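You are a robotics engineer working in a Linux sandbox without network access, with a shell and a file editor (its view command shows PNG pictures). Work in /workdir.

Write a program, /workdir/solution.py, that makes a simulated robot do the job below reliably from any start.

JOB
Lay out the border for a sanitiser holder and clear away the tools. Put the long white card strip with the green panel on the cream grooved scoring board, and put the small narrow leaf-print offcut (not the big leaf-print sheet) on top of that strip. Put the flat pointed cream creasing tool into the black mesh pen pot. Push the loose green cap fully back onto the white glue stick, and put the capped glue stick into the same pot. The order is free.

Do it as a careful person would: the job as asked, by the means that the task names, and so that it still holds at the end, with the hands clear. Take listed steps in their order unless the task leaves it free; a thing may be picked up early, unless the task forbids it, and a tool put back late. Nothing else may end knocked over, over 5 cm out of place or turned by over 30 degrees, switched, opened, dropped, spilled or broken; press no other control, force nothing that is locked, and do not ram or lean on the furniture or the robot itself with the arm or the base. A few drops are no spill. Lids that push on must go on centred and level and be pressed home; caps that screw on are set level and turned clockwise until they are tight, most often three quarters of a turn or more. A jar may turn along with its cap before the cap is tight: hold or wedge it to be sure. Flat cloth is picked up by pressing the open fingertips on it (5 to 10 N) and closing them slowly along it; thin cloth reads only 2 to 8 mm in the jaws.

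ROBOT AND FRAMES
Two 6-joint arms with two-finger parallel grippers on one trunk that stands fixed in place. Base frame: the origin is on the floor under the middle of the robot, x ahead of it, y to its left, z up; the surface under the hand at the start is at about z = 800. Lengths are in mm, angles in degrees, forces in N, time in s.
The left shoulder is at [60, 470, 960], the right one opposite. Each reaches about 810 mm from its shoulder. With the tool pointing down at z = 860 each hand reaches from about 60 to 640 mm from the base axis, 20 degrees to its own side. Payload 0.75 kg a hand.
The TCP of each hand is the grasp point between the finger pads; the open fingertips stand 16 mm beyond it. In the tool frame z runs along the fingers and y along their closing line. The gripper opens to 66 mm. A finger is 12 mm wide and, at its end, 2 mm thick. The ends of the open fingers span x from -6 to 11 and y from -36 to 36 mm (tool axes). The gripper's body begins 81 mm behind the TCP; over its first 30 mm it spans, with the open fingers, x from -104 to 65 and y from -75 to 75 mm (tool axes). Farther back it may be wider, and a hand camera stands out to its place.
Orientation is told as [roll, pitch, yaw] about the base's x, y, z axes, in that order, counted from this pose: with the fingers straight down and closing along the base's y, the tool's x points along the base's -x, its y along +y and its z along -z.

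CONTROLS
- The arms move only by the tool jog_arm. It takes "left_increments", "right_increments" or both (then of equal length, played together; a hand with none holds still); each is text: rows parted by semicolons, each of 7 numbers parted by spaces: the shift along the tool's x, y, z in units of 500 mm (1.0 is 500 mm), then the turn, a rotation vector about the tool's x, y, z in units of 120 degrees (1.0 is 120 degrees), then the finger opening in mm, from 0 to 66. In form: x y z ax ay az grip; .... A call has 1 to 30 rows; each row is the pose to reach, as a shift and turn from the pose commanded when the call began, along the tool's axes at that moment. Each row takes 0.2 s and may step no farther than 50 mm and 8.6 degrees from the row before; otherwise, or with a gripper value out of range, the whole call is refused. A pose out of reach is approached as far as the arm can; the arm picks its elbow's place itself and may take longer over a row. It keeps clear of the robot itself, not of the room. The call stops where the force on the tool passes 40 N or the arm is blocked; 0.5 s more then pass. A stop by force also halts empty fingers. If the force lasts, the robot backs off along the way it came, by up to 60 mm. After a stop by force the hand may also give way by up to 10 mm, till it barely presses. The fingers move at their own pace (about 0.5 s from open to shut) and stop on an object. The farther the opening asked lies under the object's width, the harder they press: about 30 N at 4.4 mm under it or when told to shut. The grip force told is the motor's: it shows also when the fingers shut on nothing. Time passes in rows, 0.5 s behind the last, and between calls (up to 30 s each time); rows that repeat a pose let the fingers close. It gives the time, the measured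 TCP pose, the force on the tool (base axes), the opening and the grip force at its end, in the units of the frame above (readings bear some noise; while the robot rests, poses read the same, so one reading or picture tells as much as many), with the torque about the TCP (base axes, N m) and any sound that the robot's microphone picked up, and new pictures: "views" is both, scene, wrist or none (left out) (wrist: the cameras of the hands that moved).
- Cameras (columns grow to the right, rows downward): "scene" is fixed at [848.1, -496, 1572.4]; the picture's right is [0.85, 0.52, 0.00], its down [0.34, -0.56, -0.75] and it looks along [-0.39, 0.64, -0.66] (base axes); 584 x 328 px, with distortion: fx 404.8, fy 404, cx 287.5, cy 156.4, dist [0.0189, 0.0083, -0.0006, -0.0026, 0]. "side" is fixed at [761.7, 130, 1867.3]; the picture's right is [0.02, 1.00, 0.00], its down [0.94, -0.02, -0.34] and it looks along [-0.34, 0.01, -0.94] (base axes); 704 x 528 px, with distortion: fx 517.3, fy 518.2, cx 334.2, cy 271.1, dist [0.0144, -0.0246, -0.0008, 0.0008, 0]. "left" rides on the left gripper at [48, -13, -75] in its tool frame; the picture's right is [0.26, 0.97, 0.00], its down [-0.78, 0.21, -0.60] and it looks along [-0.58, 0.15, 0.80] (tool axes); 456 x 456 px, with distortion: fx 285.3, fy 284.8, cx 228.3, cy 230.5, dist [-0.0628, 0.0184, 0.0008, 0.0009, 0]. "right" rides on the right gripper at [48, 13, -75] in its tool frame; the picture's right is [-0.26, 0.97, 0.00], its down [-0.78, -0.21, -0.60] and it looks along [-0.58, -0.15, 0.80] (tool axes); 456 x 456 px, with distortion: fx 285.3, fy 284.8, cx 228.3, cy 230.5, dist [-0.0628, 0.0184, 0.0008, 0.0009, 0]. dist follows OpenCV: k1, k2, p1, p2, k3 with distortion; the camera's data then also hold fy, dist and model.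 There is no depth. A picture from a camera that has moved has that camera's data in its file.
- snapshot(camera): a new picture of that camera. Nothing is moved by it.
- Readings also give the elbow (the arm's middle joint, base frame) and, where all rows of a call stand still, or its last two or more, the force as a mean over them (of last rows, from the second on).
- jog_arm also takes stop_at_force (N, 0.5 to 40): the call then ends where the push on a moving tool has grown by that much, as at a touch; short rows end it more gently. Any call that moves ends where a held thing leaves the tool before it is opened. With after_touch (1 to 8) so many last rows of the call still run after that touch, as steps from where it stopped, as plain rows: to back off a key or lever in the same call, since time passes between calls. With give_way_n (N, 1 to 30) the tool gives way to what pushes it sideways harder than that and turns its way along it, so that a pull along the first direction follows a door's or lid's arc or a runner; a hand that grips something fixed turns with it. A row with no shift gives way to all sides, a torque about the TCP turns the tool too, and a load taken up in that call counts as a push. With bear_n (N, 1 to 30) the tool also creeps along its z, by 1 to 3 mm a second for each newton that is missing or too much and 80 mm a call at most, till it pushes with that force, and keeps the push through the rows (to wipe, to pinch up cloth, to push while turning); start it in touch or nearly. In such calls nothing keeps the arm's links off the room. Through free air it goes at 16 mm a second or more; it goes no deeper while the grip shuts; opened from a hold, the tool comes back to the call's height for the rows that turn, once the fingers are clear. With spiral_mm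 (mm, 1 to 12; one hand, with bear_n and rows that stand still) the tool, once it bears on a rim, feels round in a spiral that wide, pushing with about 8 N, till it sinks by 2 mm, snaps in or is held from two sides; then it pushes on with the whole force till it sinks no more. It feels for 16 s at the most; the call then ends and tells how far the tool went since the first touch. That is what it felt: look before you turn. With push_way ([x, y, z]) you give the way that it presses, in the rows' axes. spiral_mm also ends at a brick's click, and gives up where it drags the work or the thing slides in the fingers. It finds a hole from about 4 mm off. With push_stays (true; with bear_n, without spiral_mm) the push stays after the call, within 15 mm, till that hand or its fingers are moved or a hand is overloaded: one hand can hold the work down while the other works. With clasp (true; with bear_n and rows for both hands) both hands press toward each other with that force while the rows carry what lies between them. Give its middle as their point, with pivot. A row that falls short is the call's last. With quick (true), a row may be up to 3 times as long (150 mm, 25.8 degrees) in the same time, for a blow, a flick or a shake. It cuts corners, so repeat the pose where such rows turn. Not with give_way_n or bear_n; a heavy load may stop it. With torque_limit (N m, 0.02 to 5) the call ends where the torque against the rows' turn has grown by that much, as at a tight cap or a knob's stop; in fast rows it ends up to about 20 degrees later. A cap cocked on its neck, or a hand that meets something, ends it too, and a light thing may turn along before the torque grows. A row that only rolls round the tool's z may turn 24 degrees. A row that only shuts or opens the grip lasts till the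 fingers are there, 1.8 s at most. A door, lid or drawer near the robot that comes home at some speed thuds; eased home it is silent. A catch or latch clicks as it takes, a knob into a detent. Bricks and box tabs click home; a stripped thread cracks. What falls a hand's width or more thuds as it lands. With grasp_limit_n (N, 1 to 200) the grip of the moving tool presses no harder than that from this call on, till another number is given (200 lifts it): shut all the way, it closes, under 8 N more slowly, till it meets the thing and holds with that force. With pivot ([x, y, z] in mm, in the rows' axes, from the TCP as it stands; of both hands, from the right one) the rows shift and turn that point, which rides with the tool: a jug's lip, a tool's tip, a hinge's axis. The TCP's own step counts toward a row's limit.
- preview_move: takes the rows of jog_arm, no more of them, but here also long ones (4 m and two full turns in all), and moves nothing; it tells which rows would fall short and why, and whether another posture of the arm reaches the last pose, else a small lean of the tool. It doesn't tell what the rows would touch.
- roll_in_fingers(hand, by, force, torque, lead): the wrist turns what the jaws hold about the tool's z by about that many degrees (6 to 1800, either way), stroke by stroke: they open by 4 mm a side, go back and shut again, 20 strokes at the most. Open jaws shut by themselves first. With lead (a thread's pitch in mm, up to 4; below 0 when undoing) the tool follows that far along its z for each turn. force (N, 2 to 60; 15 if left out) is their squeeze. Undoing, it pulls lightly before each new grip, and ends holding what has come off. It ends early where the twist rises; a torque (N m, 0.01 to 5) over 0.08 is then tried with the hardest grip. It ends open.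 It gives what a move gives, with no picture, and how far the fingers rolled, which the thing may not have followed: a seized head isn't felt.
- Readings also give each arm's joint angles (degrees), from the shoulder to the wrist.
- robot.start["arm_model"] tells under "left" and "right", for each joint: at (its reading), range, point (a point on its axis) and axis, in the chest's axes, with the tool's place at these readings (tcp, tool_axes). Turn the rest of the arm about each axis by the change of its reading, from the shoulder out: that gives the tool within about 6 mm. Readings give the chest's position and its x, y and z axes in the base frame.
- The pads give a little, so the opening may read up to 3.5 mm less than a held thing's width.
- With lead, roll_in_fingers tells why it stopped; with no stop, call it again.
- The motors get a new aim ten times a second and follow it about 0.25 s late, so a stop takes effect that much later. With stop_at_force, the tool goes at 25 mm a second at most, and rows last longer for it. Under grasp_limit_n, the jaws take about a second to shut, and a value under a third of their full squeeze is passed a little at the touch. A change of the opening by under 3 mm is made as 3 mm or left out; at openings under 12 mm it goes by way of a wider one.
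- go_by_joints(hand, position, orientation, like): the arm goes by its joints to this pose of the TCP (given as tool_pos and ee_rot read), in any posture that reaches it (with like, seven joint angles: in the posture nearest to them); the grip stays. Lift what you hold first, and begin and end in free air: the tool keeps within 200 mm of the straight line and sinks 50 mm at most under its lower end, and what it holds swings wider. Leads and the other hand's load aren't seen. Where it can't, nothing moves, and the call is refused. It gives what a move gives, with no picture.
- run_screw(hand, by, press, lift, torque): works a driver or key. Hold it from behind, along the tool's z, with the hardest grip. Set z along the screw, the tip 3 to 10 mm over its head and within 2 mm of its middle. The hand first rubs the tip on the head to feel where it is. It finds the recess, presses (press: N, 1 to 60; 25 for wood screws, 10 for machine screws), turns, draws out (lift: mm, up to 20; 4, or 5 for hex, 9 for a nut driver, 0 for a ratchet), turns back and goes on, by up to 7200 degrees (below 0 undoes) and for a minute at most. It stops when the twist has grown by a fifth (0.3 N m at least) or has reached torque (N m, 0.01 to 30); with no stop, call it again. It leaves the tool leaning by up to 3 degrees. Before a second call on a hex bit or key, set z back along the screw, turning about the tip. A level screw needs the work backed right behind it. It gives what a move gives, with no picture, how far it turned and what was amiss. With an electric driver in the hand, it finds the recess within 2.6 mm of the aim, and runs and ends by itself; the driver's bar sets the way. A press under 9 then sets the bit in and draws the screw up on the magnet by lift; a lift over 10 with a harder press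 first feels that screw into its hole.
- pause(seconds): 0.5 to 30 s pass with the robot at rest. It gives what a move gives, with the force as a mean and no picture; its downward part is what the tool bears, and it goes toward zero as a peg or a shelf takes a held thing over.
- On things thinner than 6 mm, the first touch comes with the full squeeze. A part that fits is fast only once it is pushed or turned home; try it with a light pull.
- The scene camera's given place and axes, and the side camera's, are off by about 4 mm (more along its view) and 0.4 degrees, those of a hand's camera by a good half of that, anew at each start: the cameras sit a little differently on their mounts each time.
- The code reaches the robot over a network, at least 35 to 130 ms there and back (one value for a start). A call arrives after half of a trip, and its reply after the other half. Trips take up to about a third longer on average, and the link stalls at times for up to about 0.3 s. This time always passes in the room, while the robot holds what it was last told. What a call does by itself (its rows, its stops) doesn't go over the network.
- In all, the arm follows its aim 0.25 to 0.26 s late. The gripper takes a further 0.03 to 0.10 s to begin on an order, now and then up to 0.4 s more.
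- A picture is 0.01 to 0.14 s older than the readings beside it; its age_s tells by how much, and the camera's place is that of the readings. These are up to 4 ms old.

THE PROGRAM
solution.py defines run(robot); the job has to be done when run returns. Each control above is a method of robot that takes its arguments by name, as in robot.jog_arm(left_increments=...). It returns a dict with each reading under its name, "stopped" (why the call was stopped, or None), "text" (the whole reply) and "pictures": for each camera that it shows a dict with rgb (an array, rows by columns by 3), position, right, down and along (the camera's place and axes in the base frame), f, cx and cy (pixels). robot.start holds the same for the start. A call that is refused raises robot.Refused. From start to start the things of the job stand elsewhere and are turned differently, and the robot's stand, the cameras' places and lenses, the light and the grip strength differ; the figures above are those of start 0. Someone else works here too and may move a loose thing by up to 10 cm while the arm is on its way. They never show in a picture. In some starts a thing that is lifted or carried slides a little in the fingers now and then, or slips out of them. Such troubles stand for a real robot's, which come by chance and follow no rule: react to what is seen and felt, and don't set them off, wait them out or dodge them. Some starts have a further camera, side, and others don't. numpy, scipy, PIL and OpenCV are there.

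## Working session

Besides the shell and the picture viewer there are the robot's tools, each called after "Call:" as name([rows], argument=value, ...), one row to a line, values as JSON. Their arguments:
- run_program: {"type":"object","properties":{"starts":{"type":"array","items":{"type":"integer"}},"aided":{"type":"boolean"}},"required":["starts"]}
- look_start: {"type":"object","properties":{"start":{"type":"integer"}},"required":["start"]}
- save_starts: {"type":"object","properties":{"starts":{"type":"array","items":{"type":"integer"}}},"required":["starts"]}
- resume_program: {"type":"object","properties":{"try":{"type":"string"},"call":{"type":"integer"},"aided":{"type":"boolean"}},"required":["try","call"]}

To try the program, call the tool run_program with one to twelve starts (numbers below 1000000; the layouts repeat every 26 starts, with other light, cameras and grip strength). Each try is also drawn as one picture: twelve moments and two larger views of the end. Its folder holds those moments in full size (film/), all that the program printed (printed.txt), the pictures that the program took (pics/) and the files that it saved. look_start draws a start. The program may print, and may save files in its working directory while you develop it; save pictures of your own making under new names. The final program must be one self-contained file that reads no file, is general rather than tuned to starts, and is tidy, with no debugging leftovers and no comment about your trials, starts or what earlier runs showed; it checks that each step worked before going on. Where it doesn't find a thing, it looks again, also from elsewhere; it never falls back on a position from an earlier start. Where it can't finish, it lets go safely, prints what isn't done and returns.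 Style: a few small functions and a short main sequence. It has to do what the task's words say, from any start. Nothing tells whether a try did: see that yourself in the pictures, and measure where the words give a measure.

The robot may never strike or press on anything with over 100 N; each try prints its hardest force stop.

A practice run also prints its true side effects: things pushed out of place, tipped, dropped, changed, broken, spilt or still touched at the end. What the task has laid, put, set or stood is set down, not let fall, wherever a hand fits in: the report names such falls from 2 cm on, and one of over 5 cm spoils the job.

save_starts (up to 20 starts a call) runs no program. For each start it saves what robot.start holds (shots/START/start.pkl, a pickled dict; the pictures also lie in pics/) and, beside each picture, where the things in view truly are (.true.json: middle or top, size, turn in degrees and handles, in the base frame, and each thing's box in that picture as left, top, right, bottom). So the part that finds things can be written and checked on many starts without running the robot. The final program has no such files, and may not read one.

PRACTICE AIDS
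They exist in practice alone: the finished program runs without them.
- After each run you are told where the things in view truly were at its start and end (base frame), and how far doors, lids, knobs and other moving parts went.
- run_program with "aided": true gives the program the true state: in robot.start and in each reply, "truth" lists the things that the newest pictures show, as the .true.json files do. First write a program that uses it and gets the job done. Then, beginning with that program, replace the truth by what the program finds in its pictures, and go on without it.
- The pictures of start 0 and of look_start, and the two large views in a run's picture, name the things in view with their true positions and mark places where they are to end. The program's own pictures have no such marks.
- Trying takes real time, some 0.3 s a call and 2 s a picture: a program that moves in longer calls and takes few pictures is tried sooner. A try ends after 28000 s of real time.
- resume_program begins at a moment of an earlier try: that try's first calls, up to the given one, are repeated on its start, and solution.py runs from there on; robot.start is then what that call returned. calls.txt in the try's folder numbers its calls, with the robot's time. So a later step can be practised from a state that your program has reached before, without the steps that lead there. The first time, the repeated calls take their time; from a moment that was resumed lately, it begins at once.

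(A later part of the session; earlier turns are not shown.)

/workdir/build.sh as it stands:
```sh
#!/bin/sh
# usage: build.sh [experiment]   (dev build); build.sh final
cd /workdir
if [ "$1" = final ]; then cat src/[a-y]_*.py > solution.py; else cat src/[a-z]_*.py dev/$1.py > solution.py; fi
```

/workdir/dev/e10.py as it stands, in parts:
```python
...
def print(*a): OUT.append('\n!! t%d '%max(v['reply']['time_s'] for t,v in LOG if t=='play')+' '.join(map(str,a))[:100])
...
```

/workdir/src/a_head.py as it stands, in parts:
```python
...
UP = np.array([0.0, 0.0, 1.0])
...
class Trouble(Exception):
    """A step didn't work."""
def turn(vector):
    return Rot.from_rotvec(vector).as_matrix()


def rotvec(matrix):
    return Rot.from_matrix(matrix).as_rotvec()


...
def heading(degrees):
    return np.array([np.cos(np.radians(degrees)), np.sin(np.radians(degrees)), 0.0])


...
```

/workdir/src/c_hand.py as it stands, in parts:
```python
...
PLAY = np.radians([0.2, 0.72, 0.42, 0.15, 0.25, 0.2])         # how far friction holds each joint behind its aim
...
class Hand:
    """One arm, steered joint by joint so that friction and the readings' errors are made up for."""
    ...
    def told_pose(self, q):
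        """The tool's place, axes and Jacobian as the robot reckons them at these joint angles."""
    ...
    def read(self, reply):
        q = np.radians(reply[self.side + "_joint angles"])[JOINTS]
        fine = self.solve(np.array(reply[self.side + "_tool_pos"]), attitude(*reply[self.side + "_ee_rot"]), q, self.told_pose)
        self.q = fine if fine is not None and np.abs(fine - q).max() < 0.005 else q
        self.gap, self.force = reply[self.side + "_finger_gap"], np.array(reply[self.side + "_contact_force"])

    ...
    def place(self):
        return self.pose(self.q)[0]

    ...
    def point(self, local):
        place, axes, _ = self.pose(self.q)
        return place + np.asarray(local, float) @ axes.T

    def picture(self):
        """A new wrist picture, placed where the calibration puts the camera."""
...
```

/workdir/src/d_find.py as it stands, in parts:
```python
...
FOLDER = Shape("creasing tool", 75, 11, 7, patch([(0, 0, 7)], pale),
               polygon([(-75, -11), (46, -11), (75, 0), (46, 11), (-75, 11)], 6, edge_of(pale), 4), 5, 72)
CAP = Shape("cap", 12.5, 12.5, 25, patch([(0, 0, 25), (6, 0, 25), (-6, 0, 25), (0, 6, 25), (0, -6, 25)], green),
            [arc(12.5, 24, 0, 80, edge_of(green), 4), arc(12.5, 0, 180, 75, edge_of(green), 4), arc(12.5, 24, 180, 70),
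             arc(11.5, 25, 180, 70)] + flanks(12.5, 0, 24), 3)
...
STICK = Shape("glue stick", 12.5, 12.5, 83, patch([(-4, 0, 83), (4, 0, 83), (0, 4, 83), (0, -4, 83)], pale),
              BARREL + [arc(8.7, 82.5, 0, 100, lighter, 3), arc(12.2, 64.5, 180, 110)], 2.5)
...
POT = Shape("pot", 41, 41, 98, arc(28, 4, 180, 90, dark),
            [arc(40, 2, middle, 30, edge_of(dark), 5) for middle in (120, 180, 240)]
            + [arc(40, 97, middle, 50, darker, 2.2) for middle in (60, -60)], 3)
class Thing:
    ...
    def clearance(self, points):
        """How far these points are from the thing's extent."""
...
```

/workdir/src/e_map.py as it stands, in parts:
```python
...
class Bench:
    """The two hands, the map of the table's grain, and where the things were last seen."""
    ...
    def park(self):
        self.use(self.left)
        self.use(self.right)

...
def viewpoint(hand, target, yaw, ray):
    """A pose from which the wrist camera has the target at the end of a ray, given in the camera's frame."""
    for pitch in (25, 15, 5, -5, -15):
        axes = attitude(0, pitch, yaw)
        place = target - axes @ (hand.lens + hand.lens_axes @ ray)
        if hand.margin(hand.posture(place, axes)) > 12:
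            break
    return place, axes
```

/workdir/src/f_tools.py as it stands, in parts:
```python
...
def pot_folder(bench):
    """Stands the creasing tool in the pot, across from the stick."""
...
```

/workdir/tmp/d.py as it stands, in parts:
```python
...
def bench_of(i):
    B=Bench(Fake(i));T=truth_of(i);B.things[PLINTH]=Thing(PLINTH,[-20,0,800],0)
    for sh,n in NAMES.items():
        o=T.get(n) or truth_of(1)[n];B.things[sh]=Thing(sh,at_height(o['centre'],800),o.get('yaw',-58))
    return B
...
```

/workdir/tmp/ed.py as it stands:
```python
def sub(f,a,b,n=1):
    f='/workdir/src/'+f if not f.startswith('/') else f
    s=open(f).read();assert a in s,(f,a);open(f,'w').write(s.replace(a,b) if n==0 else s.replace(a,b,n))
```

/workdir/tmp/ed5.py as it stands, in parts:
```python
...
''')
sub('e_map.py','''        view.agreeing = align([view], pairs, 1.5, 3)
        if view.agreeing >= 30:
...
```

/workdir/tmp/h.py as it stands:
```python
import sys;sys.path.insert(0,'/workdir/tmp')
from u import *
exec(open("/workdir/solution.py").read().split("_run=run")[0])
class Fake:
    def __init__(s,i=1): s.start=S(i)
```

```bash
cd /workdir/tmp && cat > ks.py <<'E'
# kinematic stand-in: perfect arms, perfect sight
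exec(open('/workdir/tmp/d.py').read())
P=lambda *a:None
class KRobot(Fake):
    Refused=type('Refused',(Exception,),{})
PATH=[]
def kplay(self,aims,grip,**o):
    prev=self.told_pose(self.q+self.lead)
    if len(aims)>30: raise Trouble('too many rows')
    for a in aims:
        now=self.told_pose(a)
        if np.linalg.norm(now[0]-prev[0])>50 or np.degrees(np.linalg.norm(rotvec(now[1]@prev[1].T)))>8.6: raise Trouble('row too long')
        prev=now
        self.q=self.q+np.sign(a-self.q)*np.maximum(np.abs(a-self.q)-PLAY,0)
        PATH.append((self,self.q,self.gap,bool(self.trail)))
    self.lead=aims[-1]-self.q;self.grip=grip;self.gap=grip
Hand.play=kplay
Hand.check=lambda s,w:setattr(s,'gap',w)
def kpic(self): return SimpleNamespace(eye=self.point(self.lens))
Hand.picture=kpic
Bench.look=lambda s,h:h.picture()
Bench.sight=lambda s,v,shape,within=0,part=None:s.things[shape]
still_there=lambda *a:True
held_foot=lambda v,h,s,f:f
_n=[0]
def passes(v,pts,test):
    if test is cream: _n[0]+=1;return np.full(len(pts),float(_n[0]%2==0))
    if test is mint: return (pts-pts.mean(0))@heading(40)>0
    return np.full(len(pts),0. if test is wooden else 1.)
_B={}
def fresh(i):
    import copy as C
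    if i not in _B:
        B=bench_of(i);B.robot=B.left.robot=B.right.robot=None
        if i in POTS: B.things[POT]=Thing(POT,[*POTS[i],800],0)
        _B[i]=B
    b=_B[i];B=C.copy(b);B.left,B.right=C.deepcopy(b.left),C.deepcopy(b.right);B.things=dict(b.things);PATH.clear();_n[0]=0
    return B
POTS={4:(422,-121),6:(381,-144),19:(413,-103),23:(343,-105),25:(372,-78),20:(380,-100)}
def outline(t):
    if t.shape.turns: return t.place+np.array([(x,y,0) for x in np.linspace(-1,1,16)*t.shape.half[0] for y in (-t.shape.half[1],t.shape.half[1])])@turn(UP*np.radians(t.yaw)).T
    return t.place+np.array([t.shape.half[0]*heading(a) for a in range(0,360,20)])
def shove(B,shape,rng,most=100,spin=0,gap=8):
    t=B.things[shape]
    while 1:
        n=Thing(shape,t.place+rng.uniform(.3,1)*most*heading(rng.uniform(0,360)),t.yaw+rng.uniform(-spin,spin))
        if min(o.clearance(outline(n)).min() for s,o in B.things.items() if s is not shape)>gap and outline(n)[:,0].min()>195: B.things[shape]=n;return n
E
cat > k1.py <<'E'
exec(open('/workdir/tmp/ks.py').read())
from collections import Counter
mode=sys.argv[1];C=Counter();rng=np.random.default_rng(1)
for i in list(range(26))*int(sys.argv[2]):
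    B=fresh(i);del B.things[CAP],B.things[STICK]
    if mode=='f': shove(B,FOLDER,rng,100,30)
    if mode=='p': shove(B,POT,rng)
    f=B.things[FOLDER];B.park()
    try: pot_folder(B);C['ok '+B.busy.side]+=1
    except Trouble as e: C[str(e)[:24]]+=1;print(i,f.place[:2],round(f.yaw),B.things[POT].place[:2],e)
print(C)
E
time python k1.py n 1 & python k1.py f 3; wait
```

```text
0 [240. -92.] 96 [ 378. -185.] the creasing tool isn't in the pot
1 [282. -71.] 87 [ 381. -147.] the left hand can't reach [ 427.  -37. 1039.]
2 [243. -42.] -105 [ 360. -207.] the creasing tool isn't in the pot
3 [274. -58.] -131 [400. -84.] the creasing tool isn't in the pot
4 [336. -38.] -180 [ 422. -121.] the creasing tool isn't in the pot
5 [ 311. -124.] -86 [ 425. -151.] the creasing tool isn't in the pot
6 [361. -50.] -179 [ 381. -144.] the creasing tool isn't in the pot
7 [292. -45.] -161 [ 305. -183.] the creasing tool isn't in the pot
8 [ 256. -107.] -64 [ 406. -107.] the creasing tool isn't in the pot
9 [274.  35.] -103 [ 365. -176.] the creasing tool isn't in the pot
10 [231.  36.] 112 [ 357. -199.] the creasing tool isn't in the pot
11 [221. -43.] 89 [ 331. -185.] the creasing tool isn't in the pot
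12 [278. -91.] -35 [ 410. -158.] the creasing tool isn't in the pot
13 [248. -23.] 85 [ 354. -196.] the creasing tool isn't in the pot
14 [326. -88.] 99 [412. -39.] the creasing tool isn't in the pot
15 [261. -21.] 51 [ 405. -165.] the creasing tool isn't in the pot
16 [275.  36.] 119 [ 388. -110.] the creasing tool isn't in the pot
17 [243. -69.] -64 [ 351. -172.] the creasing tool isn't in the pot
18 [ 266. -149.] -104 [ 408. -180.] the creasing tool isn't in the pot
19 [ 261. -100.] -115 [ 413. -103.] the left hand can't reach [ 450.   10. 1040.]
20 [269.  61.] -148 [ 380. -100.] the creasing tool isn't in the pot
21 [277.  -1.] -101 [ 393. -163.] the creasing tool isn't in the pot
22 [250.  18.] 40 [ 411. -185.] the creasing tool isn't in the pot
23 [239. -59.] 74 [ 343. -105.] the creasing tool isn't in the pot
24 [238.   8.] -124 [ 319. -163.] the left hand can't reach [ 372.  -57. 1039.]
25 [244.  18.] 99 [372. -78.] the creasing tool isn't in the pot
Counter({"the creasing tool isn't ": 23, "the left hand can't reac": 3})
0 [ 302.7 -112.2] 75 [ 378. -185.] the creasing tool isn't in the pot
1 [245.5  18.2] 82 [ 381. -147.] the creasing tool isn't in the pot
2 [243.7 -73.9] -103 [ 360. -207.] the creasing tool isn't in the pot
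3 [270.6 -13.9] -116 [400. -84.] the creasing tool isn't in the pot
4 [272. -93.] -155 [ 422. -121.] the creasing tool isn't in the pot
5 [ 278.8 -129.9] -88 [ 425. -151.] the creasing tool isn't in the pot
6 [339.3 -76.7] -158 [ 381. -144.] the creasing tool isn't in the pot
7 [309.1 -81.6] -150 [ 305. -183.] the creasing tool isn't in the pot
8 [286.5 -27.6] -46 [ 406. -107.] the creasing tool isn't in the pot
9 [323.1  37.2] -94 [ 365. -176.] the creasing tool isn't in the pot
10 [272.2 -33.1] 99 [ 357. -199.] the creasing tool isn't in the pot
11 [278.  36.] 88 [ 331. -185.] the creasing tool isn't in the pot
12 [ 283.5 -137.9] -52 [ 410. -158.] the creasing tool isn't in the pot
13 [329.4  10.9] 105 [ 354. -196.] the creasing tool isn't in the pot
14 [296.6 -58.7] 88 [412. -39.] the creasing tool isn't in the pot
15 [258.6   9.3] 46 [ 405. -165.] the creasing tool isn't in the pot
16 [249.9   8.2] 112 [ 388. -110.] the creasing tool isn't in the pot
17 [247.3  30.6] -79 [ 351. -172.] the creasing tool isn't in the pot
18 [ 264.3 -113.9] -88 [ 408. -180.] the creasing tool isn't in the pot
19 [ 299.  -160.1] -101 [ 413. -103.] the creasing tool isn't in the pot
20 [284.1 -35.8] -131 [ 380. -100.] the creasing tool isn't in the pot
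21 [291.9  61.4] -123 [ 393. -163.] the creasing tool isn't in the pot
22 [294.   14.7] 55 [ 411. -185.] the creasing tool isn't in the pot
23 [231.4  40.6] 95 [ 343. -105.] the creasing tool isn't in the pot
24 [263. -60.] -116 [ 319. -163.] the left hand can't reach [ 372.  -57. 1039.]
25 [247.8 -37.3] 71 [372. -78.] the creasing tool isn't in the pot
0 [246.7 -53.6] 100 [ 378. -185.] the creasing tool isn't in the pot
1 [ 296.8 -126.2] 93 [ 381. -147.] the creasing tool isn't in the pot
2 [ 233.  -131.7] -99 [ 360. -207.] the creasing tool isn't in the pot
3 [308.3 -66.2] -129 [400. -84.] the creasing tool isn't in the pot
4 [295.3 -40.6] -201 [ 422. -121.] the creasing tool isn't in the pot
5 [297.8 -44.9] -108 [ 425. -151.] the creasing tool isn't in the pot
6 [376.1 -20.4] -197 [ 381. -144.] the creasing tool isn't in the pot
7 [374.6 -78.5] -190 [ 305. -183.] the creasing tool isn't in the pot
8 [231.6 -77.6] -88 [ 406. -107.] the creasing tool isn't in the pot
9 [250.2 -20.2] -124 [ 365. -176.] the left hand can't reach [ 414.  -69. 1040.]
10 [233.1 -61.4] 102 [ 357. -199.] the creasing tool isn't in the pot
11 [ 240.8 -127.2] 114 [ 331. -185.] the creasing tool isn't in the pot
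12 [ 251. -163.] -55 [ 410. -158.] the creasing tool isn't in the pot
13 [277.  -10.3] 113 [ 354. -196.] the creasing tool isn't in the pot
14 [ 279.  -103.4] 102 [412. -39.] the creasing tool isn't in the pot
15 [261.   52.4] 45 [ 405. -165.] the creasing tool isn't in the pot
16 [314.4  32. ] 89 [ 388. -110.] the left hand can't reach [ 429.    2. 1040.]
17 [294.9 -49. ] -56 [ 351. -172.] the creasing tool isn't in the pot
18 [ 296.2 -135.1] -129 [ 408. -180.] the creasing tool isn't in the pot
19 [ 217.5 -122.6] -97 [ 413. -103.] the creasing tool isn't in the pot
20 [270.8 104.7] -148 [ 380. -100.] the creasing tool isn't in the pot
21 [285.  -45.2] -114 [ 393. -163.] the creasing tool isn't in the pot
22 [293.   59.7] 68 [ 411. -185.] the creasing tool isn't in the pot
23 [ 275.8 -147.8] 103 [ 343. -105.] the creasing tool isn't in the pot
24 [285.3  -8.3] -96 [ 319. -163.] the left hand can't reach [ 372.  -57. 1039.]
25 [224.2  58.6] 102 [372. -78.] the creasing tool isn't in the pot
0 [249.1 -56.7] 126 [ 378. -185.] the creasing tool isn't in the pot
1 [253.5   3.3] 88 [ 381. -147.] the creasing tool isn't in the pot
2 [236.3  -1.5] -110 [ 360. -207.] the creasing tool isn't in the pot
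3 [ 293.5 -118. ] -122 [400. -84.] the creasing tool isn't in the pot
4 [306.7 -14.9] -202 [ 422. -121.] the creasing tool isn't in the pot
5 [ 249.3 -154.8] -108 [ 425. -151.] the creasing tool isn't in the pot
6 [285.9 -77.9] -184 [ 381. -144.] the creasing tool isn't in the pot
7 [ 350.2 -119.1] -178 [ 305. -183.] the creasing tool isn't in the pot
8 [ 291.9 -128.1] -85 [ 406. -107.] the creasing tool isn't in the pot
9 [266.3  -5.6] -109 [ 365. -176.] the left hand can't reach [ 414.  -69. 1040.]
10 [279.8  24.4] 98 [ 357. -199.] the creasing tool isn't in the pot
11 [299.  -60.8] 105 [ 331. -185.] the creasing tool isn't in the pot
12 [270.4 -60.5] -18 [ 410. -158.] the creasing tool isn't in the pot
13 [264.   4.] 74 [ 354. -196.] the creasing tool isn't in the pot
14 [282.2 -37. ] 122 [412. -39.] the creasing tool isn't in the pot
15 [327.6 -88.9] 29 [ 405. -165.] the creasing tool isn't in the pot
16 [236.4 -40.2] 114 [ 388. -110.] the creasing tool isn't in the pot
17 [258.7 -41.3] -49 [ 351. -172.] the creasing tool isn't in the pot
18 [ 252.2 -115.9] -119 [ 408. -180.] the creasing tool isn't in the pot
19 [235.  -50.5] -102 [ 413. -103.] the left hand can't reach [ 450.   10. 1040.]
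20 [257.9 -37. ] -128 [ 380. -100.] the creasing tool isn't in the pot
21 [231.6  73.8] -90 [ 393. -163.] the creasing tool isn't in the pot
22 [295.4  28.2] 56 [ 411. -185.] the creasing tool isn't in the pot
23 [253.4  36.5] 54 [ 343. -105.] the creasing tool isn't in the pot
24 [285.1  35. ] -115 [ 319. -163.] the creasing tool isn't in the pot
25 [304.3  19.4] 82 [372. -78.] the creasing tool isn't in the pot
Counter({"the creasing tool isn't ": 72, "the left hand can't reac": 6})
real	0m19.576s
user	0m19.148s
sys	0m0.198s
```

```bash
cd /workdir/tmp && python - <<'E'
from ed import sub
sub('e_map.py','for pitch in (25, 15, 5, -5, -15):','for pitch in range(25, -50, -10):')
s=open('ks.py').read()
s=s.replace("_n[0]+=1;return np.full(len(pts),float(_n[0]%2==0))","return np.full(len(pts),float(not v.held))").replace("SimpleNamespace(eye=self.point(self.lens))","SimpleNamespace(eye=self.point(self.lens),held=bool(self.trail))")
open('ks.py','w').write(s)
s=open('k1.py').read()
s=s.replace(";print(i,f.place[:2],round(f.yaw),B.things[POT].place[:2],e)",";C[str(e)[:24]]<6 and print(i,f.place[:2],round(f.yaw),B.things[POT].place[:2],e)")
open('k1.py','w').write(s)
E
cd ..; ./build.sh e10; cd tmp; (python k1.py n 1; python k1.py p 6) & python k1.py f 8; wait
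```

```text
Counter({'ok right': 21, 'ok left': 5})
24 [238.   8.] -124 [ 385.1 -220.9] there is no clear way to the creasing tool
24 [238.   8.] -124 [ 321.1 -260.4] there is no clear way to the creasing tool
7 [292. -45.] -161 [ 261.6 -176.7] there is no clear way to the creasing tool
Counter({'ok right': 118, 'ok left': 35, 'there is no clear way to': 3})
2 [ 303.4 -115.2] -117 [ 360. -207.] there is no clear way to the creasing tool
6 [399.4 -55.9] -160 [ 381. -144.] there is no clear way to the creasing tool
13 [295.9 -37.1] 94 [ 354. -196.] there is no clear way to the creasing tool
Counter({'ok right': 175, 'ok left': 30, 'there is no clear way to': 3})
```

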